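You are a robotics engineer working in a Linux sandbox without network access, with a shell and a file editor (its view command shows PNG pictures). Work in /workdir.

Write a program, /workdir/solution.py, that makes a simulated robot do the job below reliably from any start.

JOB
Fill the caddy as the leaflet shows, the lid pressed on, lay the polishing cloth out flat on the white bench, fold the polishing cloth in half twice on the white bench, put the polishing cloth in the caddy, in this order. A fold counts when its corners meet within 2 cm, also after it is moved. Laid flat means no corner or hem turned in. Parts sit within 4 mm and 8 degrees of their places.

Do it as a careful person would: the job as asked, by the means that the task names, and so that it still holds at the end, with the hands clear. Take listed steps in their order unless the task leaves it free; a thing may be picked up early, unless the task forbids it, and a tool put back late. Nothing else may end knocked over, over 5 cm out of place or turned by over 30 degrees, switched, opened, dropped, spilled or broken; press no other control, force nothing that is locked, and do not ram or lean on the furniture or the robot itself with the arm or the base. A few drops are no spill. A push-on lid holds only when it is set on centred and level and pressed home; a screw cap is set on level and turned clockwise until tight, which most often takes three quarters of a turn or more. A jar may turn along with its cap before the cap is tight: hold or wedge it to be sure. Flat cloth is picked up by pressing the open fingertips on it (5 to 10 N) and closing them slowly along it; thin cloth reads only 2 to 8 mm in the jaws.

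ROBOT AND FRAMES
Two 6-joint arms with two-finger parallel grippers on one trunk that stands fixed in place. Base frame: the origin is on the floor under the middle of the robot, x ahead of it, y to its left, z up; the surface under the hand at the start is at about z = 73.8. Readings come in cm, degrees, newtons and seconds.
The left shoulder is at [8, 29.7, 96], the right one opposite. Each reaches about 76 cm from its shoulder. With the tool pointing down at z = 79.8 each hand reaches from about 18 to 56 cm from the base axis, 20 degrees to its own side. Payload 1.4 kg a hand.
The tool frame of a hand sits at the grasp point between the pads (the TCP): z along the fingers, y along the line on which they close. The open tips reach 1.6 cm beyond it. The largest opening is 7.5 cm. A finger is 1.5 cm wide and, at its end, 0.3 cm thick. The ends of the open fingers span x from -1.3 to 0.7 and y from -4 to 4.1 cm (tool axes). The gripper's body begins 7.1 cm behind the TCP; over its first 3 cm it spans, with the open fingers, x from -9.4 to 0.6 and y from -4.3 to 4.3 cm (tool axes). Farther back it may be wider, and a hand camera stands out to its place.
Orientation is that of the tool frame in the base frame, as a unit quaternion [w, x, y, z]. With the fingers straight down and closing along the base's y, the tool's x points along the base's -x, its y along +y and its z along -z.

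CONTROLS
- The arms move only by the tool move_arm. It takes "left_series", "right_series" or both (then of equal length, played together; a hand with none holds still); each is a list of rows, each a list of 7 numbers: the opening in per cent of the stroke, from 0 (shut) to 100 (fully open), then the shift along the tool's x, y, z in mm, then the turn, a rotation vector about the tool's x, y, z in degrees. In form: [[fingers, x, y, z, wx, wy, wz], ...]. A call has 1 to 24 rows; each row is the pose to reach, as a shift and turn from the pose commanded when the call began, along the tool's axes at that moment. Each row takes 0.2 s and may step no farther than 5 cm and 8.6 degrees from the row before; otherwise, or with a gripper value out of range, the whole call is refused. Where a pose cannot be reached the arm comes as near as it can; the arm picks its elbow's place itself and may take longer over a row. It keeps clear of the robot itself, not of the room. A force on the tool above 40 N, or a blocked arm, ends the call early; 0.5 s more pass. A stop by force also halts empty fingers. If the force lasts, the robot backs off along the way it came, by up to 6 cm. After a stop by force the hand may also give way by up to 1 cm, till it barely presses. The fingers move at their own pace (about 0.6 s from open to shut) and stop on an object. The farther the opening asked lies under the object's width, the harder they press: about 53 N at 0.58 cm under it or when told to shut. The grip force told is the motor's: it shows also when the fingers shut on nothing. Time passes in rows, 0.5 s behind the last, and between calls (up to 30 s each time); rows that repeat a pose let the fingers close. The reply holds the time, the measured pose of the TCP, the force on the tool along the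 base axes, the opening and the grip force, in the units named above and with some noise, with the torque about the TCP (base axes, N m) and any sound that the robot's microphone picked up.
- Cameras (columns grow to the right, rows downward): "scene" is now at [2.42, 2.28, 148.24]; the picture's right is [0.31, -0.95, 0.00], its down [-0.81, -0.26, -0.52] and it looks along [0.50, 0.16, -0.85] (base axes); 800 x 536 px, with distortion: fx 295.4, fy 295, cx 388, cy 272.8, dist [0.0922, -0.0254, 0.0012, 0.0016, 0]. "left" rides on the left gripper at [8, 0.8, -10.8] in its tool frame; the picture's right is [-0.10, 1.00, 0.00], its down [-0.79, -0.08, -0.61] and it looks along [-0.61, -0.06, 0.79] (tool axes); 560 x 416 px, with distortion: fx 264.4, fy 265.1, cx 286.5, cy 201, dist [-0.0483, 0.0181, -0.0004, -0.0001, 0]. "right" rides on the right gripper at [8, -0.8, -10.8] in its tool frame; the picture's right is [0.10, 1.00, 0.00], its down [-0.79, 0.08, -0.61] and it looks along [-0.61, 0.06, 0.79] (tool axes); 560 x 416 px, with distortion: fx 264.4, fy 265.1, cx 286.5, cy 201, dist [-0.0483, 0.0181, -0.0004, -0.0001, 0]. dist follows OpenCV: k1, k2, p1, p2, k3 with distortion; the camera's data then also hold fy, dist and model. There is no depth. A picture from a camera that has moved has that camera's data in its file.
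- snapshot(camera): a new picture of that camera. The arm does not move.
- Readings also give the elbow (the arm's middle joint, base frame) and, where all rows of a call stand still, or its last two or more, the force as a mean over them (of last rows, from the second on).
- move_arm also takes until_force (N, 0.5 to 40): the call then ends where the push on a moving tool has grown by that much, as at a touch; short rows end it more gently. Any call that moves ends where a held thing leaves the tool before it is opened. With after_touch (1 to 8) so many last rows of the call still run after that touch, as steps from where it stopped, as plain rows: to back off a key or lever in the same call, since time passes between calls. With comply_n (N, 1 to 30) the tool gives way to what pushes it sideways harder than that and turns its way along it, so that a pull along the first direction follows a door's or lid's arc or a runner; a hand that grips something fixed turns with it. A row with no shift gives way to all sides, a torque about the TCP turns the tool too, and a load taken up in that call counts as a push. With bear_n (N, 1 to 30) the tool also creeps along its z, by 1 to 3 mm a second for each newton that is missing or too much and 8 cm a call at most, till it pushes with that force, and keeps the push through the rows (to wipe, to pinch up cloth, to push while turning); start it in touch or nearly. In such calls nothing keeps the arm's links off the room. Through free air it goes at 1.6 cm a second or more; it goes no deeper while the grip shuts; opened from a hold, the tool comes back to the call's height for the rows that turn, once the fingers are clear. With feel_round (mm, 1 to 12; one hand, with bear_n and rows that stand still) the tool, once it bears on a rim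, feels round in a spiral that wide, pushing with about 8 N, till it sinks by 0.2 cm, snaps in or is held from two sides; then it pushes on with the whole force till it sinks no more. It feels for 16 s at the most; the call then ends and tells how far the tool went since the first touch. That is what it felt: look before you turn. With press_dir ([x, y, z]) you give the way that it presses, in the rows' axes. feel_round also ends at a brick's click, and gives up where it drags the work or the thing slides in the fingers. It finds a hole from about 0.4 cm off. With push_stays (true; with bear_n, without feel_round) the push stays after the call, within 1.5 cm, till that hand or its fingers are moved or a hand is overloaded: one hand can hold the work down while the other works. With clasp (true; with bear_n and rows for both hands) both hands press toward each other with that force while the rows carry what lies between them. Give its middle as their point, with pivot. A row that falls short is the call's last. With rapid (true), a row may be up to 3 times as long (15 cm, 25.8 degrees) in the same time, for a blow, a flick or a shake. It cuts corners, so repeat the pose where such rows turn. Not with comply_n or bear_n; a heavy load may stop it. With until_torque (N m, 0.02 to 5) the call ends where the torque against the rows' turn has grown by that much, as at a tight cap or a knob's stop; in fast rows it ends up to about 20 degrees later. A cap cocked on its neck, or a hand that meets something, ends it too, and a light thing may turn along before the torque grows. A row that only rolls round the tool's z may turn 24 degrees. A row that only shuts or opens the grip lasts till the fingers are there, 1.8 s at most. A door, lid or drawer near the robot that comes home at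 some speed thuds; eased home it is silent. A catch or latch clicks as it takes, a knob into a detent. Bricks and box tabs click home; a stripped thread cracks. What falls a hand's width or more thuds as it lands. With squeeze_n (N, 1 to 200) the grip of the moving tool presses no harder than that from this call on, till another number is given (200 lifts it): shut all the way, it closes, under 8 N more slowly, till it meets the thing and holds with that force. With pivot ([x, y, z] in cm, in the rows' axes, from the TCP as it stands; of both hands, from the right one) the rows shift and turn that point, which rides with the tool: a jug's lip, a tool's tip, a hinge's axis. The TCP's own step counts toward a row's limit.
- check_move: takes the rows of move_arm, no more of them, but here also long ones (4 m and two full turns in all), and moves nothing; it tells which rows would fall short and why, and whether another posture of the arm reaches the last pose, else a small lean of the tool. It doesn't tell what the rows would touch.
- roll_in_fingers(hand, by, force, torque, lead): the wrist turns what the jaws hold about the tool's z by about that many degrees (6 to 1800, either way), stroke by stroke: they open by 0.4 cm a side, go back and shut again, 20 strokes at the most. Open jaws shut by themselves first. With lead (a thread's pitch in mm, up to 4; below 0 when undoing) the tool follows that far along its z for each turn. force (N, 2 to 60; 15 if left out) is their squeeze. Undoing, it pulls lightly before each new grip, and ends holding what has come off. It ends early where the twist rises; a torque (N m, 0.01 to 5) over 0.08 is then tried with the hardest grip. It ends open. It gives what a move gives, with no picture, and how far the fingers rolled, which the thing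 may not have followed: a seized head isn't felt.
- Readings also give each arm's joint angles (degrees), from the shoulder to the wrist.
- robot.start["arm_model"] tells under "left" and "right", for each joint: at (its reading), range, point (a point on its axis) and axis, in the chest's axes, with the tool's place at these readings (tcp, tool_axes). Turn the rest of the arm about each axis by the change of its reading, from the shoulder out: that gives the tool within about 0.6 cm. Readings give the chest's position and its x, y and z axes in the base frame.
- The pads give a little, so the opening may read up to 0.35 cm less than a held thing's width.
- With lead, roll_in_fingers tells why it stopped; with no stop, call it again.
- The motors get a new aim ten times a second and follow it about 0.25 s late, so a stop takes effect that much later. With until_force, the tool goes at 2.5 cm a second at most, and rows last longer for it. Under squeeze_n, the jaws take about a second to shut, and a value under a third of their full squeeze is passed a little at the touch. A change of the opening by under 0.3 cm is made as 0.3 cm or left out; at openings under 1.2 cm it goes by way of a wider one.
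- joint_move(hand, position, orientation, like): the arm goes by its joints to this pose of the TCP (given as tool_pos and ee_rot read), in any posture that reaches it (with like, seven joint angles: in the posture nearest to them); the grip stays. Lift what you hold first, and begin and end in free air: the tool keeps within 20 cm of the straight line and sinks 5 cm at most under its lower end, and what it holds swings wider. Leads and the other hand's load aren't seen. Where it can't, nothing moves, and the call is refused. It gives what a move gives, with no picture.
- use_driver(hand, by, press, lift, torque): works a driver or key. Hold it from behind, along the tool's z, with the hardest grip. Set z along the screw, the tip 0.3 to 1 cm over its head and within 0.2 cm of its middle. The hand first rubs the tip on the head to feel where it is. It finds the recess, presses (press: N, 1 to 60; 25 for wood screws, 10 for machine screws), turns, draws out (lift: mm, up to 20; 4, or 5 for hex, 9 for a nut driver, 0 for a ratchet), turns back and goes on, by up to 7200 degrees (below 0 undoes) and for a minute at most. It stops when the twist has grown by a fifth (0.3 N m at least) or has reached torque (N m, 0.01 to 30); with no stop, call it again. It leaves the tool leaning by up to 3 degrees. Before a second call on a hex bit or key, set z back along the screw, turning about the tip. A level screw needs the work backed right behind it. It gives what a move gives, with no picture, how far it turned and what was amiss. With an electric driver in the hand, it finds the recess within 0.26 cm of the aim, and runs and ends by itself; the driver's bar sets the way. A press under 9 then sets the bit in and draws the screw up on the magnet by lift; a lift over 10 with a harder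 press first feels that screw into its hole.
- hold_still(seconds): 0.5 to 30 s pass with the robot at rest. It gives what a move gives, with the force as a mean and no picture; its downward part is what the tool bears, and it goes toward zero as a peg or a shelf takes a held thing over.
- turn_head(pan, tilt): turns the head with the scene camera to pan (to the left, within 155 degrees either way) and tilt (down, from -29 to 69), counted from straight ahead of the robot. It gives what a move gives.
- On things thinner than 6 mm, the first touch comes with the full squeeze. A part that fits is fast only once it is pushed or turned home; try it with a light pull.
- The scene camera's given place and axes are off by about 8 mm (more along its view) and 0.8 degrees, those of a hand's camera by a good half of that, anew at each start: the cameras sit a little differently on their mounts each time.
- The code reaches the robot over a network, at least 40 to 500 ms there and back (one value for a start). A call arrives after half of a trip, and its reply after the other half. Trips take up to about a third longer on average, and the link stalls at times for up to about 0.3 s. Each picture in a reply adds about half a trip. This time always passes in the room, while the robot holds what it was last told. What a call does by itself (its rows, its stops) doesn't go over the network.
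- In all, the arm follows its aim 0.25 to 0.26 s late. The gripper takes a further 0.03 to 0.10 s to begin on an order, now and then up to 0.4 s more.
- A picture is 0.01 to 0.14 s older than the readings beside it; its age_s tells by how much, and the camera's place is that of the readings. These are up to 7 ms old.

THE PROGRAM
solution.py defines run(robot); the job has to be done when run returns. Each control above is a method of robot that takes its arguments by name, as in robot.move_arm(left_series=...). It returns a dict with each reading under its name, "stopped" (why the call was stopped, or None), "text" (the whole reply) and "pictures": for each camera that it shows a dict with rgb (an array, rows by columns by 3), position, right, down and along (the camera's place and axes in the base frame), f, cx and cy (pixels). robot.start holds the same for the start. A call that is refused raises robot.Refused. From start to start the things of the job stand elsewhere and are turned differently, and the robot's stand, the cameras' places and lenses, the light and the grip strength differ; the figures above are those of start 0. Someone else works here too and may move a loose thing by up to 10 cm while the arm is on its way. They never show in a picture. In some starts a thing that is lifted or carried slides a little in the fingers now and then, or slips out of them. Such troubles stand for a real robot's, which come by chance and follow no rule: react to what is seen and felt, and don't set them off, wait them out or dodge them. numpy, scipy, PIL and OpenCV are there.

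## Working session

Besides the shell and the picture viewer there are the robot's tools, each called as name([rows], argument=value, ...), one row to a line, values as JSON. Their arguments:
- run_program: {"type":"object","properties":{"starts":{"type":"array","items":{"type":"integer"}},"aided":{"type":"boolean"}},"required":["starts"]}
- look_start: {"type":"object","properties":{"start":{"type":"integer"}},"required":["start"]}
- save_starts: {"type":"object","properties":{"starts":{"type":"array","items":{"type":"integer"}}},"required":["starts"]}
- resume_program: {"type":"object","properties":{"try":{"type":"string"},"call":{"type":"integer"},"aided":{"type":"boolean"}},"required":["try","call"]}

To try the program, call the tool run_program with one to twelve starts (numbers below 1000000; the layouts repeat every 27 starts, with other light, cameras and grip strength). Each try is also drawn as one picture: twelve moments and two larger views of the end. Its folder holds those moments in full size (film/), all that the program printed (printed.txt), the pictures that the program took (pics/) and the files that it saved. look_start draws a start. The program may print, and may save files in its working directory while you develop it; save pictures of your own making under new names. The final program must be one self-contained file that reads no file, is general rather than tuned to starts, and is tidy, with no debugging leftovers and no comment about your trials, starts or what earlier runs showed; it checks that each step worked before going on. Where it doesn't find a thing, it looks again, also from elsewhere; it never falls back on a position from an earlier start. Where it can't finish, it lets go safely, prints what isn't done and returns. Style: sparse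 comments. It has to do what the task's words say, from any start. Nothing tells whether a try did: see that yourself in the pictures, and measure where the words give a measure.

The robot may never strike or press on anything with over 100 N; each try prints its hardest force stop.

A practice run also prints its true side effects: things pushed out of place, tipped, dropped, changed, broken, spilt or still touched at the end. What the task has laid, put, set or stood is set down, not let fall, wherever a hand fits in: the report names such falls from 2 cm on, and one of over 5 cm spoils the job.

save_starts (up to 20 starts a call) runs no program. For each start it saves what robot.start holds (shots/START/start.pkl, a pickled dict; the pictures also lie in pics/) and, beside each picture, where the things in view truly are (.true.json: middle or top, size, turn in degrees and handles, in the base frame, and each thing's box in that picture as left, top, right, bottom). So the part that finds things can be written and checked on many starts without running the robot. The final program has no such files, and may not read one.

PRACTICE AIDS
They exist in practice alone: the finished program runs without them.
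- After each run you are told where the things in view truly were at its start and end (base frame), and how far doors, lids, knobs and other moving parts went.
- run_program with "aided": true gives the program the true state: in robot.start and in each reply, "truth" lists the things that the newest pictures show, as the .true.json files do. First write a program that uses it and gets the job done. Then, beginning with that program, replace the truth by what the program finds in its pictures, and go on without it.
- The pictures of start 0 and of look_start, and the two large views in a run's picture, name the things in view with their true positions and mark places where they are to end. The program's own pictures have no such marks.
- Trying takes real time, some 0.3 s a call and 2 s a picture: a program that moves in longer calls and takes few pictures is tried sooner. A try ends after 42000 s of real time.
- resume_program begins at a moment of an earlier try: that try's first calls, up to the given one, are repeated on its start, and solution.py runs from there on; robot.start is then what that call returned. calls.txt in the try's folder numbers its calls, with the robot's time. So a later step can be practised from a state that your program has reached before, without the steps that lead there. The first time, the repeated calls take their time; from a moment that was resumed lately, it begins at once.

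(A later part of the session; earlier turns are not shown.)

```bash
cd /workdir/dev && cat hands.py job.py
```

```text
# ---------------------------------------------------------------- pinching and carrying cloth

PINCH_TILTS = (0, 12, -12, 24, 35, -24, 46, -35)
LEAST_GAP = 0.07
MARGIN = 1.1
BANK = 50
WIDE = 7.0
FARTHEST = 80
BENCH_FRICTION = 1.1


def lowest_tip(R):
    """From the TCP to where the shut fingers would touch the bench."""
    tips = FINGER_OUTLINE[2:5] * [1, 0, 1] @ R.T
    weight = np.exp((tips[:, 2].min() - tips[:, 2]) / 0.25)
    return np.r_[(weight @ tips / weight.sum())[:2], tips[:, 2].min()]


def stance_at(point, azimuth, tilt=0.0, bank=0.0):
    return np.r_[point, azimuth, tilt, bank]


def moved(stance, shift):
    return np.r_[stance[:3] + shift, stance[3:]]


def banked(stance, bank):
    return np.r_[stance[:5], bank]


def gone_along(stance, corner, found):
    """The stance, gone along with a corner to where that was found."""
    offset = stance[:3] - corner.point
    point = found.at(offset @ corner.along, offset @ corner.inward)
    return np.r_[point[:2], stance[2], stance[3] + wrap(heading(found.inward) - heading(corner.inward)), stance[4:]]


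def drawn_back(stance):
    """From where the hand's camera has the spot in view."""
    return moved(stance, (UP - toward(stance[3]) * np.tan(np.radians(max(stance[4], 0)))) * 5.5)


def withdrawn(stance, outward):
    return moved(stance, outward * 3.8 + UP * 2.0) * [1, 1, 1, 1, 1, 0.7]


def drag_at(corner):
    """The force with which a fingertip sweeps toward a corner, for each newton that it presses."""
    return BENCH_FRICTION * unit(0.27 * corner.inward - corner.along) - UP


class Sweep(namedtuple("Sweep", "start end aside bite bank short low thickness dislike width pointed hand tilt", defaults=[None, False, None, 0])):
    """A grip that leaves no kink: the lower finger slides along a hem, toward a corner, and gradually under it."""

    def stance(self, corner, along, inward, height, bank):
        point = corner.at(along, inward, height)
        ahead = heading(point - arm_root(self.hand))
        return stance_at(point, ahead + wrap(heading(corner.along) - ahead), self.tilt, bank * corner.spin)

    def opened(self, corner, along, inward, height, bank, gap=WIDE):
        """With the tip of the lower finger at this place."""
        slope = np.radians(bank)
        return self.stance(corner, along, inward + np.cos(slope) * gap / 2, height + np.sin(slope) * (gap / 2 + 0.3), bank)

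    def watching(self, corner):
        return self.stance(corner, *((4, -1) if self.width else (-1, 0)), 0, 0)

    def closing(self, corner, gap):
        rise = 1 - 0.7 * gap / WIDE
        return self.opened(corner.pointed() if self.pointed else corner, self.aside,
                           self.bite * np.sqrt(1 + self.pointed) + 0.3 * rise, rise, self.bank, gap)

    def course(self, corner, bank=15, shares=(0, 0.12, 0.42, 0.75, 1)):
        way = [self.opened(corner, self.start + share * (self.end - self.start), np.interp(share, (0.05, 1), (-0.5, self.bite)),
                           np.interp(share, (0.75, 1), (0, 0.2)), np.interp(share, (0.45, 0.95), (bank, self.bank))) for share in shares]
        return way + [self.closing(corner, WIDE)]

    def holding(self, corner, back, rise, bank):
        """With the held hem over a corner's hem, or some way inward of it and higher."""
        return self.stance(corner.pointed() if self.pointed else corner, self.aside, self.short + back, self.low + rise, bank)


class Pincher(Packer):
    """Works with stances: the fingertips' place, then the tool's azimuth, tilt and bank."""

    def __init__(self, robot):
        super().__init__(robot)
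        self.stance, self.wary = {}, 0.0

    def clash(self, between):
        return 0.4 * max(0, 4 + self.wary - between) ** 2 if between > 1.5 else np.inf

    def reach(self, hand, stance):
        """Joint readings for a stance, and how far the fingers have to lean outward to get there."""
        ahead = heading(stance[:3] - arm_root(hand))
        axes = rot_z(np.clip(stance[3] - ahead, -118, 118)) @ rot_x(stance[5]) @ tool_axes(0, stance[4])

        def leaning(lean):
            R = rot_z(ahead) @ rot_y(-lean) @ axes
            T = pose(R, stance[:3] - lowest_tip(R))
            q = self.solve(hand, T, False)
            slack = np.minimum(q - JOINT_MIN, JOINT_MAX - q)[1:5].min()
            return q, 0.0 if slack > 2.5 else 0.01 + norm((self.world.tool(hand, q) - T)[:3, 3])

        misses = {}
        for lean in range(0, 100, 8):
            q, misses[lean] = leaning(lean)
            if not misses[lean]:
                for less in (4, 2, 1) if lean else ():
                    nearer, miss = leaning(lean - less)
                    q, lean = (q, lean) if miss else (nearer, lean - less)
                return q, lean
        lean = min(misses, key=misses.get)
        return leaning(lean)[0], lean if misses[lean] < 0.1 else np.inf

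    def tips(self, hand):
        tool = self.tool(hand)
        return tool[:3, 3] + lowest_tip(tool[:3, :3])

    def eased(self, hand, stance):
        """The stance, banked away from the robot so that it needs less of a lean."""
        away, best = np.sign(left_of(toward(stance[3])) @ (stance[:3] - arm_root(hand))), (np.inf, stance)
        for change in range(0, 64, 4):
            if change < best[0]:
                trial = banked(stance, stance[5] + away * change)
                best = min(best, (change + 2.5 * self.reach(hand, trial)[1], trial), key=by_score)
        return best[1]

    def strain(self, hand, way, exact):
        """How awkward it is for an arm to pass through these stances, the first ones with no lean. Also gives its balls."""
        qs, cost, inward = [], 0.0, np.sign(way[-1][5]) * left_of(toward(way[-1][3]))
        for stance in [*way, withdrawn(way[-1], -inward)]:
            q, lean = self.reach(hand, stance)
            low = stance[2] < self.world.level + 3.5
            twisted = max(abs(stance[3] - heading(stance[:3] - arm_root(hand))), abs(q[5]) + 2, 100) - 100
            if np.isinf(lean) or (low and twisted > 23) or (len(qs) < exact and lean > 3):
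                return np.inf, None
            qs.append(q)
            cost += (lean / (35 if low else 200)) ** 2 + (twisted / (25 if low else 60)) ** 2
        if way[-1][5]:
            fingers = fk(hand, qs[-2])[:3, 2]
            cost += (max(0, abs(way[-1][5]) - np.degrees(np.arctan2(fingers @ inward, -fingers[2]))) / 12) ** 1.5
        room = self.room(hand, qs, 1.5 if way[-1][5] else 4.0, skip=[OTHER[hand], "cloth"]).min()
        if exact > 1:
            room = min(room, *self.room(hand, qs[:exact], WIDE, skip=[OTHER[hand], "cloth"]))
            cost += self.reach(hand, way[-1])[1] / 5
        if exact:
            hovering = self.reach(hand, drawn_back(way[0]))[0]
            cost += 3 * max(0, -self.room(hand, [hovering], 4.0, skip=[OTHER[hand], "cloth"])[0])
        return (cost + 6 * max(0, 1 + self.wary / 2 - room), [arm_balls(hand, q) for q in qs]) if room > 0.2 else (np.inf, None)

    def choose(self, ways, leeway, pinching=True, flip=0.0, passing=()):
        """Turns each hand within the leeway, and tilts it, so that its way can be gone. Gives (cost, ways)."""
        found = {}
        for hand, way in ways.items():
            way, found[hand] = np.array(way), []
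            if norm((way[:, :3] - arm_root(hand)) * LEVEL).max() > FARTHEST:
                return np.inf, None
            roll = way[0, 3] - heading(way[0, :3] - arm_root(hand))
            trials = [(2 * (off / leeway) ** 2 + ((tilt - way[0, 4]) / 45) ** 2 + flip * turn / 180 + (BANK - bank) / 9, off, turn, tilt, bank)
                      for off in np.linspace(-leeway, leeway, 9 if leeway > 30 else 5) for turn in (0, 180)[:1 + pinching]
                      for tilt in PINCH_TILTS for bank in (BANK, 40, 30, 15)[:4 if way[-1, 5] else 1]]
            for cost, off, turn, tilt, bank in sorted(trials):
                azimuths = way[:, 3] + (wrap(roll + off + turn) - roll if pinching else off)
                banks = np.r_[way[0, 5], np.clip(way[1:, 5], -bank, bank)] * (-1 if turn else 1)
                trial = np.c_[way[:, :3], azimuths, [tilt] * len(way), banks]
                strain, balls = self.strain(hand, trial, pinching)
                strain += max([self.clash(apart(balls[0], other)) for other in passing if balls], default=0)
                if strain < np.inf:
                    found[hand].append((cost + strain, {hand: trial}, balls))
                if len(found[hand]) >= (4 if passing else 16 * len(ways)):
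                    break
            if not found[hand]:
                return np.inf, None
        if len(ways) == 1:
            return min(found[hand], key=by_score)[:2]
        best = (np.inf, None)
        for a, b in sorted(itertools.product(*found.values()), key=lambda pair: pair[0][0] + pair[1][0]):
            if a[0] + b[0] < best[0]:
                best = min(best, (a[0] + b[0] + self.clash(min(map(apart, a[2], b[2]))), {**a[1], **b[1]}), key=by_score)
        return best

    def carry(self, ways, step=2.0, free=False):
        """Takes the hands together through their stances."""
        rows = {hand: [] for hand in ways}
        for goals in zip(*ways.values()):
            changes = np.array([goal - self.stance[hand] for hand, goal in zip(ways, goals)])
            count = int(max(norm(changes[:, :3]).max() / step, np.abs(changes[:, 3:]).max() / 6)) + 1
            for hand, goal in zip(ways, goals):
                between = np.linspace(self.stance[hand], goal, count + 1)[1:]
                rows[hand] += [(self.reach(hand, stance)[0], self.grip[hand]) for stance in between]
                self.stance[hand] = goal
        for hand, series in rows.items() if free else []:
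            before, (last, grip) = series[-2][0] if len(series) > 1 else self.q[hand], series.pop()
            series += [(before + share * (last - before), grip) for share in (0.45, 0.8, 1)]
        for _ in range(3):
            why = self.follow(rows, free)
            if not why or "left the tool" not in why:
                break
            done = np.argmin(sum(norm(np.array([q for q, _ in rows[hand]]) - self.q[hand]) for hand in ways))
            rows = {hand: series[done:] for hand, series in rows.items()}
        for hand in ways if why else []:
            self.stance[hand] = np.r_[self.tips(hand), self.stance[hand][3:]]
        return why

    def hover(self, hand, stance, opening):
        self.stance[hand] = drawn_back(stance)
        if self.travel(hand, self.reach(hand, self.stance[hand])[0], opening):
            self.wary = min(self.wary + 1.5, 4.5)
            raise Slip(f"the {hand} hand didn't get to the cloth")

    def touch(self, hand, stance, force):
        """Sets the fingertips down and presses on."""
        self.carry({hand: [moved(stance, UP * 3), moved(stance, UP * 1.4)]}, 1.2, free=True)
        dbg("touch", self, hand, self.tips(hand) - self.stance[hand][:3])
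        if norm((self.tips(hand) - stance[:3]) * LEVEL) > 0.2:
            self.carry({hand: [moved(stance, UP * 1.1)]}, free=True)
        self.carry({hand: [stance]}, 0.5)
        for _ in range(3):
            q = self.reach(hand, stance)[0]
            self.play({hand: [(self.pushing(hand, q, -UP * force), self.grip[hand])] * 2})
            sunk = stance[2] - self.tips(hand)[2]
            if sunk < 0.2:
                break
            stance = moved(stance, -UP * sunk)
        dbg("touch", self, hand, self.tips(hand) - self.stance[hand][:3])

    def bear(self, rows, force, **options):
        """Presses on through each hand's rows of (stance, opening)."""
        return self.play({hand: [(self.pushing(hand, self.reach(hand, stance)[0], -UP * force), gap) for stance, gap in series]
                          for hand, series in rows.items()}, **options)

    def pinch(self, stances, inward, grip):
        """The outer finger pushes the cloth's edge up against the inner one; then the jaws shut in the air."""
        def closing(stance, gap):
            return moved(stance, inward * (opening - gap) / 2)

        opening = grip.bite + MARGIN
        for hand, stance in stances.items():
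            self.touch(hand, stance, grip.force)
        for gap in np.linspace(opening, grip.half, 5)[1:]:
            for _ in range(3):
                if not self.bear({hand: [(closing(stance, gap), gap)] * 2 for hand, stance in stances.items()}, grip.force, squeeze_n=8):
                    break
        dbg("half", self, stances)
        stances = {hand: closing(stance, grip.half) for hand, stance in stances.items()}
        self.stance.update(stances)
        self.carry({hand: [moved(stance, (UP + inward * 0.75) * grip.lift)] for hand, stance in stances.items()}, 1.0)
        self.play({hand: [(self.order[hand], 0.0)] * 2 for hand in stances})
        self.carry({hand: [moved(stance, UP * 2 + inward * 1.5)] for hand, stance in stances.items()}, 1.0)
        dbg("pinch", self, stances)

    def climbed(self, hand):
        """How much of the lower finger's end the cloth hides."""
        view, tool, run = self.look(hand), self.tool(hand), np.arange(0, 3.5, 0.1)
        pad = np.c_[0.6 + 0 * run, -np.sign(tool[2, 1]) * (WIDE / 2 + 0.05 + 0.08 * run), 1.55 - run]
        return 0.1 * np.sum(sample(yellowness(view), view.project(apply(tool, pad))) > 0.3)

    def wedging(self, grip, corner):
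        """Near 1, the drag bends the arm down as much as the bench bends it up, and the fingertip jams."""
        q = self.reach(grip.hand, grip.course(corner)[3])[0]
        rise = jacobian(grip.hand, q)[2]
        return 1 + (rise @ self.give(grip.hand, q, drag_at(corner))) / (rise @ self.give(grip.hand, q, UP))

    def sweep(self, grip, corner, bank, press, least):
        hand, start = grip.hand, grip.course(corner, bank)[0]
        self.grip[hand] = WIDE
        self.touch(hand, start, 4)
        corner = corner.shifted(UP * (self.tips(hand)[2] - start[2]))
        shares = np.linspace(0, 1, 22)
        *stroke, end = grip.course(corner, bank, shares)
        push = np.outer(np.interp(shares, (0.75, 1), (press, 0)), drag_at(corner))
        if self.follow({hand: [(self.reach(hand, stance)[0], WIDE) for stance in stroke]}, False, push):
            return
        self.stance[hand] = stroke[-1]
        self.carry({hand: [end]}, 0.5)
        climbed = self.climbed(hand)
        dbg("tell", self, "under", hand, corner)
        if climbed >= least:
            self.follow({hand: [(self.reach(hand, grip.closing(corner, gap))[0], gap) for gap in np.linspace(WIDE, 1, 13)]}, False)
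            self.stance[hand] = grip.closing(corner, 0)
            self.follow({hand: [(self.reach(hand, self.stance[hand])[0], 0.0)] * 3}, False, squeeze_n=8)
            self.jaws(hand, 0.0)
        dbg("sweep", self, hand, bank, self.gap(hand), float(climbed))

    def has_cloth(self, hand):
        return self.grip[hand] == 0 and self.gap(hand) > LEAST_GAP

    def let_go(self, hands, outward, opening=4.0):
        """Opens the jaws and draws them off the cloth's edge."""
        self.play({hand: [(self.order[hand], opening)] * 2 for hand in hands})
        ends = {hand: withdrawn(self.stance[hand], outward) for hand in hands}
        self.carry({hand: [end, np.r_[moved(end, UP * 5 - outward * 2)[:5], 0]] for hand, end in ends.items()}, 1.0)

    def make_way(self, ways):
        for hand, way in ways.items() if len(ways) == 1 else []:
            self.park([OTHER[hand]], passing=[self.reach(hand, stance)[0] for stance in way])


# ---------------------------------------------------------------- the job

def run(robot):
    rig = Folder(robot)
    undone = list(PARTS) + ["cloth"]
    try:
        rig.find_room()
        for hand in HANDS:
            rig.calibrate(hand)
        for name in PARTS:
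            rig.fit(name)
            dbg("stage", rig, name)
            undone.remove(name)
        rig.pack_cloth()
        undone.remove("cloth")
    except (Trouble, robot.Refused) as trouble:
        print(f"Stopped, as {trouble}. Not packed: {', '.join(undone)}.")
        with contextlib.suppress(Trouble, robot.Refused):
            rig.unload()
            rig.put_down()
    if "bench" in rig.world.slot:
        rig.park()
    dbg("end", rig)
```

```bash
cd /workdir/dev && sed -n 262,396p cloth.py
```

```text
                    out = across * SIDE[hand] * (len(hands) - 1)
                    corners[hand] = Corner(hem + out * half[1], -out, way)
                    azimuth, tilt = self.stance[hand][3:5]
                    azimuth += wrap(heading(way) + 90 - azimuth, 180)
                    ways[hand] = [stance_at(corners[hand].at(grip.aside, x, drop + z), azimuth, tilt) for x, z in ((-drag, 2), (4, -2.7))]
                    ways[hand] += ending(corners[hand], azimuth)
                strain, ways = self.choose(ways, 24 if grip.bank else 80, pinching=False)
                best = min(best, (cost + strain, ways, corners), key=by_score)
        if np.isinf(best[0]):
            raise Slip("there is no way to lay the cloth")
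        dbg("lay", self, *best[:2])
        return best[1:]

    def settle(self, ways):
        """Goes to the start of the ways and lets the hanging cloth swing out."""
        self.carry({hand: way[:1] for hand, way in ways.items()}, 1.2, free=True)
        self.read(self.robot.hold_still(seconds=2.5))

    def onto(self, corner, grip, azimuth, course):
        """The way on which a held hem comes down onto a corner, with the fingers pointing ever more toward the cloth."""
        azimuth += wrap(heading(corner.inward) + 90 - azimuth, 180)
        bank = grip.bank * np.sign(left_of(toward(azimuth)) @ corner.inward)
        return [stance_at(corner.at(grip.aside, grip.short + back, grip.low + z), azimuth, bank=bank * share) for back, z, share in course]

    def lay(self, hands, turns, grip):
        def ending(corner, azimuth):
            return self.onto(Corner(corner.at(0, length), corner.along, -corner.inward), grip, azimuth, ((6, 3.5, 0.7), (0, 0, 1)))

        length = HANG[len(hands)] - 7
        width = self.span() + 2 * grip.aside if len(hands) == 2 else 12.0
        ways, corners = self.plan_trail(turns, range(-6, 9, 3), (length / 2, width / 2), grip, ending)
        self.settle(ways)
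        self.carry({hand: way[1:] for hand, way in ways.items()})
        self.let_go(hands, corners[hands[0]].inward)
        return {hand: way[-1, :3] for hand, way in ways.items()}

    def spread(self, outline, luck):
        """Lifts the cloth by one or two tips and lays it down again, more open and with its other side up."""
        hold, ways = self.best_hold(outline, luck)
        by_hem = isinstance(hold.get("left"), Corner)
        squares = {hand: 0.6 if by_hem else tip.square for hand, tip in hold.items()}
        self.released = [(tip.point, 0.0) for tip in hold.values()]
        if by_hem:
            self.take_hem(ways, hold)
        for hand in [] if by_hem else sorted(hold, key=lambda hand: -squares[hand]):
            self.take_tip(hand, ways[hand][0], hold[hand])
        self.carry({hand: way[1:3] for hand, way in ways.items()})
        if len(hold) == 2:
            self.stretch()
        hands = [hand for hand in hold if self.has_cloth(hand)]
        if not hands:
            raise Slip("the cloth has slipped")
        self.park([hand for hand in hold if hand not in hands])
        if len(hands) == 2 and outline.area > 0.45 * CLOTH_SIDE ** 2:
            a, b = hold["left"].point, hold["right"].point
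            behind = (outline.points.mean(0) - a) @ left_of(a - b) > 0
            ends = self.lay(hands, [180 * behind], HEM if by_hem else TIP)
        else:
            ends = self.lay(hands, range(0, 360, 180 if len(hands) == 2 else 30), TIP)
        self.released = [(ends[hand], squares[hand]) for hand in hands]

    def skim(self, hand, stance, outward):
        """Opens the jaws on the cloth: one finger pins it, while the other skims outward over it."""
        self.touch(hand, stance, 6)
        self.play({hand: [(self.pushing(hand, self.reach(hand, moved(self.stance[hand], outward * 0.6 * gap))[0], -UP * 6), gap)
                          for gap in np.linspace(self.grip[hand], STROKE, 12)[1:]]})
        self.stance[hand] = moved(stance, outward * 0.6 * STROKE)
        self.carry({hand: [moved(self.stance[hand], UP * 4), drawn_back(stance)]})

    def smooth(self, corner, lack):
        """Looks closely at a corner and strokes it open if need be."""
        start = stance_at(self.grounded(corner.point + corner.diagonal * 5), heading(corner.diagonal) + 90)
        cost, ways = min((self.choose({hand: [start]}, 28, flip=0.5) for hand in HANDS), key=by_score)
        dbg("lay", self, cost, ways)
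        if not ways:
            return
        (hand, (start,)), = ways.items()
        start[5] = -3 * np.sign(left_of(toward(start[3])) @ corner.diagonal)
        outward = np.sign(start[5]) * left_of(toward(start[3]))
        self.make_way(ways)
        self.hover(hand, start, 0.5)
        for run, aside in ((min(2.4 * lack + 2, 8.5), 0), (5, 0.5), (4.5, -0.5)) if lack > TURNED_IN else ((4.5, 0),):
            outline = self.close_look(hand, corner.point)
            found = outline.corner(corner) or corner
            dbg("corner", self, outline, corner, found); dbg("lack", self, float(outline.lack(found)))
            if outline.lack(found) < 0.7:
                break
            start[:3] = self.grounded(found.at(0.7 + aside, 0.7 - aside) - outward * (run - 1))
            self.skim(hand, start, outward)
            self.jaws(hand, 0.5)

    def shove(self, ways):
        """Presses the open fingers on the cloth and slides it along."""
        self.make_way(ways)
        for hand, way in ways.items():
            self.hover(hand, way[0], STROKE)
        for hand, way in ways.items():
            self.touch(hand, way[0], 4)
        self.bear({hand: [(stance, STROKE) for stance in np.linspace(way[0], way[-1], 36)] for hand, way in ways.items()}, 4)
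        self.stance.update({hand: way[-1] for hand, way in ways.items()})
        self.carry({hand: [drawn_back(way[-1])] for hand, way in ways.items()})

    def slide_to_site(self, outline):
        """Slides the spread cloth onto the site if it is easier to fold there. Gives its outline."""
        hems, site = outline.hems(), self.site
        if self.plan_first(hems)[0] < self.plan_first(square_hems(site, CLOTH_SIDE))[0] + 1.5:
            return outline
        turn = wrap(heading(hems[0][0].along) - heading(site[:3, 0]), 90)
        start = pose(rot_z(turn) @ site[:3, :3], outline.quad().mean(0))
        trials = [{hand: np.linspace(*[stance_at(self.grounded(apply(T, [x, y * SIDE[hand], 0])), heading(T[:3, 0])) for T in (start, site)], 3)
                   for hand in HANDS} for x, y in ((-4, 10), (-9, 11))]
        cost, ways = min((self.choose(trial, 80, flip=2) for trial in trials), key=by_score)
        dbg("lay", self, cost, ways); dbg("align", self, float(turn), start[:2, 3] - site[:2, 3])
        if not ways:
            return outline
        self.shove(ways)
        return self.see_cloth()

    def tidy(self, outline):
        outline = self.slide_to_site(outline)
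        blunt = [corner for corner, _ in outline.hems() if outline.lack(corner) > 0.45]
        for corner in blunt:
            self.smooth(corner, outline.lack(corner))
        return self.see_cloth() if blunt else outline

    # Planning the folds

    def grips_on(self, grip, corner, onward=lambda grip: []):
        """The tilts at which a hand can sweep a hem and go on, as (cost, grip, the arm's balls on the way)."""
        for cost, tilt in zip(grip.dislike, (0, 12, 24)):
            grip = grip._replace(tilt=tilt)
            course = grip.course(corner)
            strain, balls = self.strain(grip.hand, course + onward(grip), len(course))
            if balls:
                yield cost + strain, grip, balls
```

```bash
cd /workdir/dev && cat outline.py rig.py
```

```text
# ---------------------------------------------------------------- the cloth's outline

CLOTH_SIDE = 29.7
FOLDED = 14.4
LEVEL = np.array([1.0, 1.0, 0.0])


def left_of(v):
    return np.cross(UP, v)


def yellowness(view):
    r, g, b = cv2.split(view.smooth / view.white.astype(np.float32))
    return (np.minimum(r, g) - b) / (0.5 * (r + g) + 0.04)


class Vertex:
    """A tip of the outline; square tells how much it looks like a free corner of the cloth."""

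    def __init__(self, index, point, inward, square):
        self.index, self.point, self.inward, self.square = index, point, inward, square


class Corner:
    """A square corner, with the ways along one of its hems and inward from that hem."""

    def __init__(self, point, along, inward):
        self.point, self.along, self.inward = point, along, inward
        self.diagonal, self.spin = unit(along + inward), np.sign(left_of(along) @ inward)

    def at(self, along, inward, up=0.0):
        return self.point + self.along * along + self.inward * inward + UP * up

    def turned(self):
        return Corner(self.point, self.inward, self.along)

    def shifted(self, by):
        return Corner(self.point + by, self.along, self.inward)

    def swung(self, angle, pivot):
        R = rot_z(angle)
        return Corner(pivot + R @ (self.point - pivot), R @ self.along, R @ self.inward)

    def pointed(self):
        """With its diagonal as the way inward."""
        return self.swung(-45 * self.spin, self.point)


def hems_of(quad):
    """Each side's two corners, anticlockwise."""
    return [(Corner(a, unit(b - a), left_of(unit(b - a))), Corner(b, unit(a - b), left_of(unit(b - a))))
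            for a, b in zip(quad, np.roll(quad, -1, 0))]


def square_hems(T, side):
    return hems_of(apply(T, np.array([[-1, -1, 0], [1, -1, 0], [1, 1, 0], [-1, 1, 0]]) * side / 2))


def facing(hems):
    """Each corner with the one that it meets when the cloth is folded over from its hem."""
    return [list(zip(ends, mates[::-1])) for ends, mates in zip(hems, hems[2:] + hems[:2])]


class Outline:
    """The cloth's rim in one picture, laid onto a level plane; it runs anticlockwise."""

    CELL, STEP = 0.125, 0.25

    def __init__(self, view, plane, half, bare):
        self.plane, self.half = plane, np.array(half, float)
        grid = plane_grid(plane, half, self.CELL)
        px = view.project(grid)
        self.known = view.shows(px) & (apply(inv(view.T), grid)[..., 2] > 1) & (sample(np.float32(bare), px) > 0.5)
        rich = yellowness(view)
        rough = cloth_mask(view, bare & view.clear)
        full = np.median(rich[rough]) if rough.any() else 1.0
        near = cv2.dilate(np.uint8(rough), np.ones((5, 5), np.uint8))
        self.mask = ndimage.binary_fill_holes((sample(rich * near, px) > 0.42 * full) & self.known)
        shade = np.log(sample(np.float32(view.smooth[..., :2] / view.white[..., :2]).sum(2), px) + 0.05)
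        self.relief = ndimage.gaussian_gradient_magnitude(shade, 1.5) / self.CELL
        self.area = self.mask.sum() * self.CELL ** 2
        self.inside = cv2.distanceTransform(np.uint8(np.pad(self.known, 1)), cv2.DIST_L2, 3)[1:-1, 1:-1] * self.CELL
        rims = cv2.findContours(np.uint8(self.mask), cv2.RETR_EXTERNAL, cv2.CHAIN_APPROX_NONE)[0]
        self.rims = [self.trace(rim) for rim in sorted(rims, key=cv2.contourArea, reverse=True) if len(rim) > 50]
        self.points, self.seen = self.rims[0] if self.rims else (np.zeros((0, 3)), np.zeros(0, bool))

    def trace(self, rim):
        cells = rim[::-1 if cv2.contourArea(rim, True) > 0 else 1, 0, ::-1].astype(float)
        cells = ndimage.gaussian_filter1d(cells, 1.2, axis=0, mode="wrap")
        run = np.r_[0, np.cumsum(norm(np.diff(cells, axis=0)))] * self.CELL
        cells = np.column_stack([np.interp(np.arange(0, run[-1], self.STEP), run, c) for c in cells.T])
        return self.place(cells), sample(self.inside, cells[:, ::-1]) > 0.4

    def place(self, cells):
        return apply(self.plane, np.c_[cells * self.CELL - self.half, np.zeros(len(cells))])

    def cells(self, points):
        return ((apply(inv(self.plane), points)[..., :2] + self.half) / self.CELL)[..., ::-1]

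    def share(self, points):
        """How many of these points show, and how many of those show cloth, as shares."""
        px = self.cells(points)
        known = sample(self.inside, px) > 0.2
        return known.mean(), (sample(np.float32(self.mask), px) * known).sum() / max(known.sum(), 1)

    def stretch(self, index, first, last):
        return self.points[(index + np.arange(round(first / self.STEP), round(last / self.STEP) + 1)) % len(self.points)]

    def vertices(self):
        P, found = self.points, []
        legs = [unit(np.roll(P, -k * 10, 0) - P) for k in (1, -1)]
        bend = np.degrees(np.arctan2(np.cross(legs[0], legs[1])[:, 2], (legs[0] * legs[1]).sum(1))) % 360
        for i in np.flatnonzero((bend == ndimage.minimum_filter1d(bend, 17, mode="wrap")) & (bend < 145) & self.seen):
            ahead, behind = self.stretch(i, 0.75, 6), self.stretch(i, -6, -0.75)[::-1]
            ways = [unit(leg[-1] - leg[0]) for leg in (ahead, behind)]
            crooked = max(np.abs((leg - leg[0]) @ left_of(way)).max() for leg, way in zip((ahead, behind), ways))
            angle = np.degrees(np.arccos(ways[0] @ ways[1]))
            flaws = ((angle - 90) / 16) ** 2 + ((bend[i] - 94) / 18) ** 2 + (crooked / 0.4) ** 2
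            found.append(Vertex(i, P[i], unit(legs[0][i] + legs[1][i]), 1 / (1 + flaws)))
        return found

    def bulge(self, a, b):
        """How far the rim strays from the straight line between two vertices."""
        count = len(self.points)
        between = self.points[(a.index + np.linspace(0, wrap(b.index - a.index, count), 40).astype(int)) % count]
        return np.abs((between - a.point) @ left_of(unit(b.point - a.point))).max()

    def quad(self):
        """The corners, anticlockwise, of the four straight sides that fit the rim best."""
        P, normals, offsets = self.points, [], []
        way = unit(np.roll(P, -8, 0) - np.roll(P, 8, 0))
        yaw = np.degrees(np.angle(np.exp(4j * np.arctan2(way[:, 1], way[:, 0])).sum())) / 4
        for along in map(toward, yaw + np.arange(0, 360, 90)):
            x, y = (P[way @ along >= min(0.8, np.sort(way @ along)[-3])] @ axis for axis in (along, left_of(along)))
            slope, offset = 0.0, np.median(y)
            for scale in (1.0, 0.5, 0.3):
                slope, offset = np.polyfit(x, y, 1, w=1 / np.hypot(scale, y - slope * x - offset))
            normals.append((left_of(along) - slope * along)[:2])
            offsets.append(offset)
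        return np.array([np.r_[np.linalg.pinv([normals[k - 1], normals[k]]) @ [offsets[k - 1], offsets[k]], P[0, 2]] for k in range(4)])

    def hems(self):
        return hems_of(self.quad())

    def hem(self, side):
        return min(self.hems(), key=lambda ends: ends[0].inward @ side)

    def lack(self, corner):
        """How far the cloth stays behind a square corner, along its diagonal."""
        return min(((P - corner.point) @ corner.diagonal).min() for P, _ in self.rims)

    def stray(self, a, b):
        """How far the rim strays from the side between two corners, apart from its ends."""
        run, off = np.array([a.along, a.inward]) @ (self.points - a.point).T
        return np.abs(off[(run > 5.5) & (run < norm(a.point - b.point) - 5.5) & (off < 7)]).max(initial=0)

    def ruffle(self, a, b):
        """How much a ridge or edge shows along the inside of a side, as where the hem is turned in."""
        band = np.array([[a.at(run, off) for off in np.arange(1.2, 6, 0.2)] for run in np.linspace(3, norm(a.point - b.point) - 3, 30)])
        return np.median(sample(self.relief, self.cells(band)).max(1))

    def flaw(self, sides):
        """Over 1 if this isn't the cloth halved once toward each of the sides, or spread out but for its corners."""
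        hems = self.hems()
        wrong = [norm(a.point - b.point) - (FOLDED if any(abs(a.along @ side) > 0.7 for side in sides) else CLOTH_SIDE) for a, b in hems]
        lack, stray = max(self.lack(a) for a, _ in hems), max(self.stray(a, b) for a, b in hems)
        dbg("flaw", self, wrong, lack, stray)
        return max(np.abs(wrong).max() / 1.3, lack / (1.5 if sides else 3.6), stray / 1.3)

    def tip(self, point, inward, within=3.5):
        """The outermost seen point of the rim near this one, or None."""
        best = None
        for P, seen in self.rims:
            depth = (P - point) @ inward
            peak = depth == ndimage.minimum_filter1d(depth, 17, mode="wrap")
            for p in P[peak & ndimage.minimum_filter1d(seen, 3, mode="wrap") & (norm((P - point) * LEVEL) < within)]:
                best = p if best is None or norm(p - point) < norm(best - point) else best
        return best

    def corner(self, near, width=None):
        """Finds a square corner again by its hem and the edges that show at the hem's ends; or gives None."""
        if not self.rims:
            return None
        P = np.vstack([P[seen] for P, seen in self.rims])
        N = np.vstack([left_of(unit(np.roll(P, -3, 0) - np.roll(P, 3, 0)))[seen] for P, seen in self.rims])
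        for band in (6.0, 3.5, 2.0, 1.0, 0.6, 0.5):
            edges = [near, near.turned()] + ([Corner(near.at(width, 0), near.inward, -near.along)] if width else [])
            rows, misses = [np.diag([0.05, 0.05, 6.0])], [np.zeros(3)]
            for edge in edges:
                run, off = np.array([edge.along, edge.inward]) @ (P - edge.point).T
                on = (np.abs(off) < band) & (N @ edge.inward > 0.9) & (run > 1 - band)
                on &= run < (14 if not width else width if edge is near else 9)
                on &= on.sum() >= 5
                if edge is near and not on.any():
                    return None
                weight = np.interp(run[on], [1, 4, 8, 14], [0.2, 1, 1, 0.6]) / np.hypot(1, 3 * off[on] / band)
                weight /= 1 if edge.point is near.point else 2
                turn = left_of(P[on] - near.point) @ edge.inward
                rows.append(np.c_[np.tile(edge.inward[:2], (on.sum(), 1)), turn] * weight[:, None])
                misses.append(off[on] * weight)
            dx, dy, turn = np.linalg.lstsq(np.vstack(rows), np.concatenate(misses), rcond=None)[0]
            near = Corner(near.point + [dx, dy, 0], *np.array([near.along, near.inward]) @ rot_z(np.degrees(turn)).T)
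        return near


# ---------------------------------------------------------------- looking and moving

class Rig(Arms):
    """The arms and cameras in the room; poses here are true ones, as far as the pictures tell."""

    def __init__(self, robot):
        super().__init__(robot)
        views = {hand: View(robot.snapshot(camera=hand)["pictures"][hand]) for hand in HANDS}
        self.world = World({hand: inv(fk(hand, self.q[hand])) @ views[hand].told for hand in HANDS})
        self.world.q = self.q
        self.white = {}
        self.heap = np.zeros((0, 3))
        self.fingers_seen = {}
        for hand, view in views.items():
            view.hand, view.q = hand, self.q[hand]
            self.fingers_seen[hand] = self.gap(hand) > 7 and self.world.observe_fingers(view, self.gap(hand)) > 0.7

    @property
    def bench(self):
        return self.world.place("bench")

    def tool(self, hand):
        return self.world.tool(hand, self.q[hand])

    def solve(self, hand, T, strict=True):
        q = ik(hand, T, strict)
        if q is None:
            return None
        q = q - self.world.joint_error(hand, q)
        if strict and ((q < JOINT_MIN) | (q > JOINT_MAX)).any():
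            return None
        return np.clip(bent(q, JOINT_MIN[2]), JOINT_MIN, JOINT_MAX)

    def at_rest(self, hand, view):
        before, self.q[hand] = self.q[hand], ik(hand, view.told @ inv(self.world.mounts[hand]), False)
        return row_share(hand, before, self.q[hand]) < 0.04

    def look(self, hand=None):
        camera = hand or "scene"
        for _ in range(4):
            view = View(self.robot.snapshot(camera=camera)["pictures"][camera])
            if not hand or self.at_rest(hand, view):
                break
        view.hand = hand
        if hand:
            view.q = self.q[hand]
            self.world.arm_moved(hand, view.q)
            if not self.fingers_seen[hand] and self.gap(hand) > 4 and not self.world.riders(hand):
                self.fingers_seen[hand] = self.world.observe_fingers(view, self.gap(hand)) > 0.7
        view.T = self.world.camera(view)
        back = inv(view.T)
        hidden = view.hull(apply(back, SHELF.corners + SHELF_AT), 3) & (hand is None)
        for other in HANDS:
            for points in gripper_parts(self.gap(other)):
                hidden |= view.hull(apply(back @ self.tool(other), points), 4)
            q = self.q[other] + self.world.joint_error(other, self.q[other])
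            for a, b, radius in limbs(other, q) if other != hand else []:
                hidden |= view.hull(apply(back, np.vstack([a + BALL * (radius + 0.7), b + BALL * (radius + 0.7)])), 3)
        view.clear = ~hidden
        if "bench" in self.world.slot:
            self.balance(view)
        dbg("look", self, view)
        return view

    def balance(self, view):
        white, weight = bench_white(view, self.bench, ~self.cover(view, "bench"))
        total, sum_ = self.white.get(view.hand, (1e-3, 1e-3 * np.percentile(view.smooth, 70, axis=(0, 1))))
        self.white[view.hand] = total, sum_ = total + weight, sum_ + weight * white
        view.white = sum_ / total

    def cover(self, view, name):
        """The pixels in which other things stand before this one."""
        def far(thing):
            return norm(self.world.place(thing)[:2, 3] - view.T[:2, 3])

        mask = np.zeros_like(view.clear)
        for other, on in self.world.on.items():
            if other in (name, "leaflet", self.world.on.get(name)) or self.world.on.get(name) in HANDS:
                continue
            if name in ("bench", "caddy") or on in HANDS or far(other) < far(name) - 1:
                mask |= view.hull(apply(inv(view.T) @ self.world.place(other), SHAPES[other].corners), 2)
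        return mask

    def observe(self, view, name, need=0.5, commit=True):
        clear = view.clear
        edge_maps(view)
        view.clear = clear & ~self.cover(view, name)
        support = self.world.observe(view, name, need, commit)
        dbg("observe", self, view, name, support)
        view.clear = clear
        return support

    def in_sight(self, view, name):
        px = view.project(apply(self.world.place(name), np.vstack([P for _, P, _ in SHAPES[name].skin()])))
        return (view.shows(px) * (sample(np.float32(self.cover(view, name)), px) < 0.5)).mean()

    def distance(self, points, skip=(), low=0.0):
        """From points to the walls and to whatever stands on the bench."""
        local = apply(inv(self.bench), points)
        room = np.minimum(BENCH_HALF[0] - local[..., 0], BENCH_HALF[1] - local[..., 1]) - 1.5
        beside = local[..., 1] + BENCH_HALF[1]
        room = np.minimum(room, np.maximum(beside + 1, local[..., 2] - 4))
        room = np.minimum(room, np.maximum(beside + 12, local[..., 2] - 19))
        for name in self.world.on:
            if name in skip or self.world.on[name] in HANDS:
                continue
            local = apply(inv(self.world.place(name)), points)
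            if name == "leaflet":
                top = LEAFLET_FACE[2]
                before = local @ unit([-top[2], 0, top[0]])
                room = np.minimum(room, np.max([before, np.abs(local[..., 1]) - top[1], local[..., 2] - top[2]], 0) - 1)
            else:
                if name == "caddy":
                    in_tray = TRAY_HALF - np.abs(local - TRAY_MIDDLE)[..., :2].max(-1)
                    local[..., 2] += low + np.clip(in_tray, 0, CADDY_TOP - CADDY_FLOOR)
                near = (local[..., 2] ** 2 < 400) & (norm(local[..., :2]) < SHAPES[name].radius + 8)
                room[near] = np.minimum(room[near], SHAPES[name].distance(local[near]))
        if len(self.heap) and "cloth" not in skip:
            room = np.minimum(room, spatial.cKDTree(self.heap).query(points, distance_upper_bound=11)[0] - 2.5)
        return np.minimum(room, 8)

    def rooms(self, hand, qs, gap, load=None, skip=()):
        """Free space round the arm and its load, for each set of joint readings: to things, the trunk and the other arm."""
        qs = [q + self.world.joint_error(hand, q) for q in qs]
        local = np.vstack(gripper_parts(gap))
        grounded = local[:, 2] > -2
        if load is not None:
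            local, grounded = np.vstack([local, load]), np.r_[grounded, np.ones(len(load), bool)]
        balls = [limb_balls(hand, q) for q in qs]
        points = np.array([np.vstack([b, apply(fk(hand, q), local)]) for q, (b, _) in zip(qs, balls)])
        radii = np.r_[balls[0][1], np.zeros(len(local))]
        low = 1.3 * np.r_[0 * balls[0][1], grounded]
        things = (np.minimum(self.distance(points, skip, low), points[..., 2] - self.world.level + low) - radii).min(1)
        outer, size = points[:, 15:], radii[15:] + np.where(radii[15:] == CAMERA_SIZE, 4.0, 1.5)
        own = np.minimum(SHELF.distance(outer - SHELF_AT), norm(outer - arm_root(hand) + UP * 2) - 6) - size
        own = np.minimum(own.min(1), (norm(points[..., :2] - [-2, 0]) - radii).min(1) - 6)
        other, between = OTHER[hand], np.full(len(qs), 8.0)
        if other not in skip:
            centres, sizes = limb_balls(other, self.q[other])
            jaws = apply(fk(other, self.q[other]), np.vstack(gripper_parts(self.gap(other)))[::3])
            balls = np.c_[np.vstack([centres, jaws]), np.r_[sizes, np.ones(len(jaws))]]
            between = [apart(np.c_[P, radii], balls) - 3.5 for P in points]
        return np.c_[things, own, between]

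    def room(self, *arguments, **options):
        return self.rooms(*arguments, **options).min(1)

    def load(self, hand):
        for name in self.world.riders(hand):
            return apply(inv(self.tool(hand)) @ self.world.place(name), SHAPES[name].corners)
        return None

    def line(self, hand, goal, step=2.0, start=None, ease=True):
        """Joint readings along a straight way."""
        start = self.tool(hand) if start is None else start
        d = untwist(inv(start) @ goal)
        length = max(norm(d[:3]) / step, norm(d[3:]) / (2.2 * step), 0.01)
        t = np.linspace(0, 1, int(np.ceil(length)) + 1)[1:]
        if ease:
            t = np.r_[t[:-1], 1 - 0.25 * t[0], 1]
        return [self.solve(hand, blend(start, goal, k), False) for k in t]

    def go(self, hand, qs, grip=None, **options):
        grip = self.grip[hand] if grip is None else grip
        return self.follow({hand: [(q, grip) for q in qs]}, **options)

    def glide(self, hand, goal, step=1.5, grip=None, **options):
        return self.go(hand, self.line(hand, goal, step), grip, **options)

    def jaws(self, hand, grip, rows=2, **options):
        return self.play({hand: [(self.order[hand], grip)] * rows}, **options)

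    def detours(self, hand, ends):
        """Ways by the joints between two sets of readings, from the lowest to the most roundabout."""
        for out in (0, 9):
            for height, draw_in in ((0, 0), (8, 0), (12, 0), (16, 0), (20, 0), (25, 0), (25, 0.3), (34, 0.3)):
                sides = []
                for q in ends:
                    T = self.world.tool(hand, q)
                    up = shifted(T, UP * max(0, self.world.level + height - T[2, 3]) + [out * (T[0, 3] < 32), 0, 0])
                    sides.append([q] + self.line(hand, up, 1.5, T, False))
                middle = through(sides[0][-1], sides[1][-1])
                middle += np.outer(np.sin(np.linspace(0, np.pi, len(middle))), [0, -110, 60, 0, 0, 0]) * draw_in
                yield np.vstack([sides[0], middle, sides[1][::-1]])
        dice = np.random.default_rng(0)
        for _ in range(80 * (not self.world.riders(hand))):
            yield through(ends[0], *(0.8 * a + 0.2 * b + dice.normal(0, 18, 6) for a, b in (ends, ends[::-1])), ends[1])

    def route(self, hand, goal, gap, load=None, skip=()):
        """The first way to the goal that has room to spare, else the one with most room."""
        ends = [self.q[hand], goal]
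        tight = self.rooms(hand, ends, gap, load, skip)
        best = (-np.inf, None)
        for way in self.detours(hand, ends):
            way = np.clip(way, JOINT_MIN, JOINT_MAX)
            tips = np.array([fk(hand, q)[:3, 3] for q in way])
            allowed = np.min([tight[k] + 0.15 * norm(tips - tips[-k])[:, None] - 0.3 for k in (0, 1)], 0)
            spare = (self.rooms(hand, way, gap, load, skip) - np.minimum(allowed, 1.8)).min()
            if spare > best[0]:
                best = (spare, way)
            if spare > 0:
                break
        dbg("route", self, hand, len(best[1]), best[0], tight.min(1))
        if best[0] < -1.6:
            raise Blocked(f"the {hand} arm has no free way")
        return thinned(hand, best[1], 0.82 if self.synced[hand] and best[0] > 0 else 0.4)

    def travel(self, hand, goal, grip=None, load=None, skip=()):
        """Takes a hand to a pose, or to joint readings, round whatever is in its way."""
        goal = goal if goal.ndim == 1 else self.solve(hand, goal, False)
        load = self.load(hand) if load is None else load
        for _ in range(4):
            why = self.go(hand, self.route(hand, goal, max(self.gap(hand), grip or 0), load, skip), grip)
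            if not why and not self.synced[hand] and self.room(hand, [self.q[hand]], self.gap(hand), load)[0] > 1.5:
                self.sync(hand)
            if not why or not why.startswith("short"):
                return why
            # Held off by the robot's own body: lifting the wrist frees the camera.
            self.go(hand, [np.clip(self.q[hand] - [0, 0, 0, 24, 0, 0], JOINT_MIN - 2, JOINT_MAX)])
        return why

    def hides(self, hand, q, watch):
        """The share of the watched points that the arm hides from the head."""
        eye = np.array([2.0, 0.0, 148.0])
        centres, radii = limb_balls(hand, q)
        centres = np.vstack([centres, apply(fk(hand, q), [[-3, 0, -6], [0, 0, -1]])]) - eye
        aside = norm(np.cross(unit(watch - eye)[:, None], centres)) - np.r_[radii, 7, 5]
        return (aside.min(1) < 2.5).mean()

    def park(self, hands=HANDS, watch=None, passing=()):
        """Draws arms back to where they hide least of the watched points, and let the other arm pass."""
        if watch is None:
            watch = plane_grid(self.bench @ pose(p=[-13, 0, 0]), (20, 45), 5).reshape(-1, 3)
        for hand in hands:
            qs = [np.array([heading(self.bench[:3, 0]) + SIDE[hand] * turn, *bend, 0, 0])
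                  for turn in (-60, -25, -10, 5, 25, 50, 80) for bend in ((-48, 100, 80), (-45, 130, 50), (15, 85, 55))]
            qs = [q for q in qs if abs(q[0]) < JOINT_MAX[0]]
            room = self.room(hand, qs, STROKE, skip=[OTHER[hand]])
            cost = [20 * self.hides(hand, q, watch) + max(0, 5 - free) + 0.004 * np.abs(q - self.q[hand]).max()
                    + 0.5 * (q[1] > 0) for q, free in zip(qs, room)]
            for other in passing:
                cost += np.maximum([7 - apart(arm_balls(hand, q), arm_balls(OTHER[hand], other)) for q in qs], 0)
            for k in np.argsort(cost)[:3]:
                with contextlib.suppress(Blocked):
                    if np.abs(qs[k] - self.q[hand]).max() < 5 or not self.travel(hand, qs[k]):
                        break


def through(*stops):
    return np.vstack([np.linspace(a, b, int(np.abs(b - a).max() / 2) + 2) for a, b in zip(stops, stops[1:])])


def thinned(hand, way, pace=0.82):
    """As few of the joint readings as make rows of a good length, with a soft end."""
    kept = [way[0]]
    for q, following in zip(way[1:], way[2:]):
        if row_share(hand, kept[-1], following) > pace:
            kept.append(q)
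    return kept[1:] + [0.25 * kept[-1] + 0.75 * way[-1], way[-1]]
```

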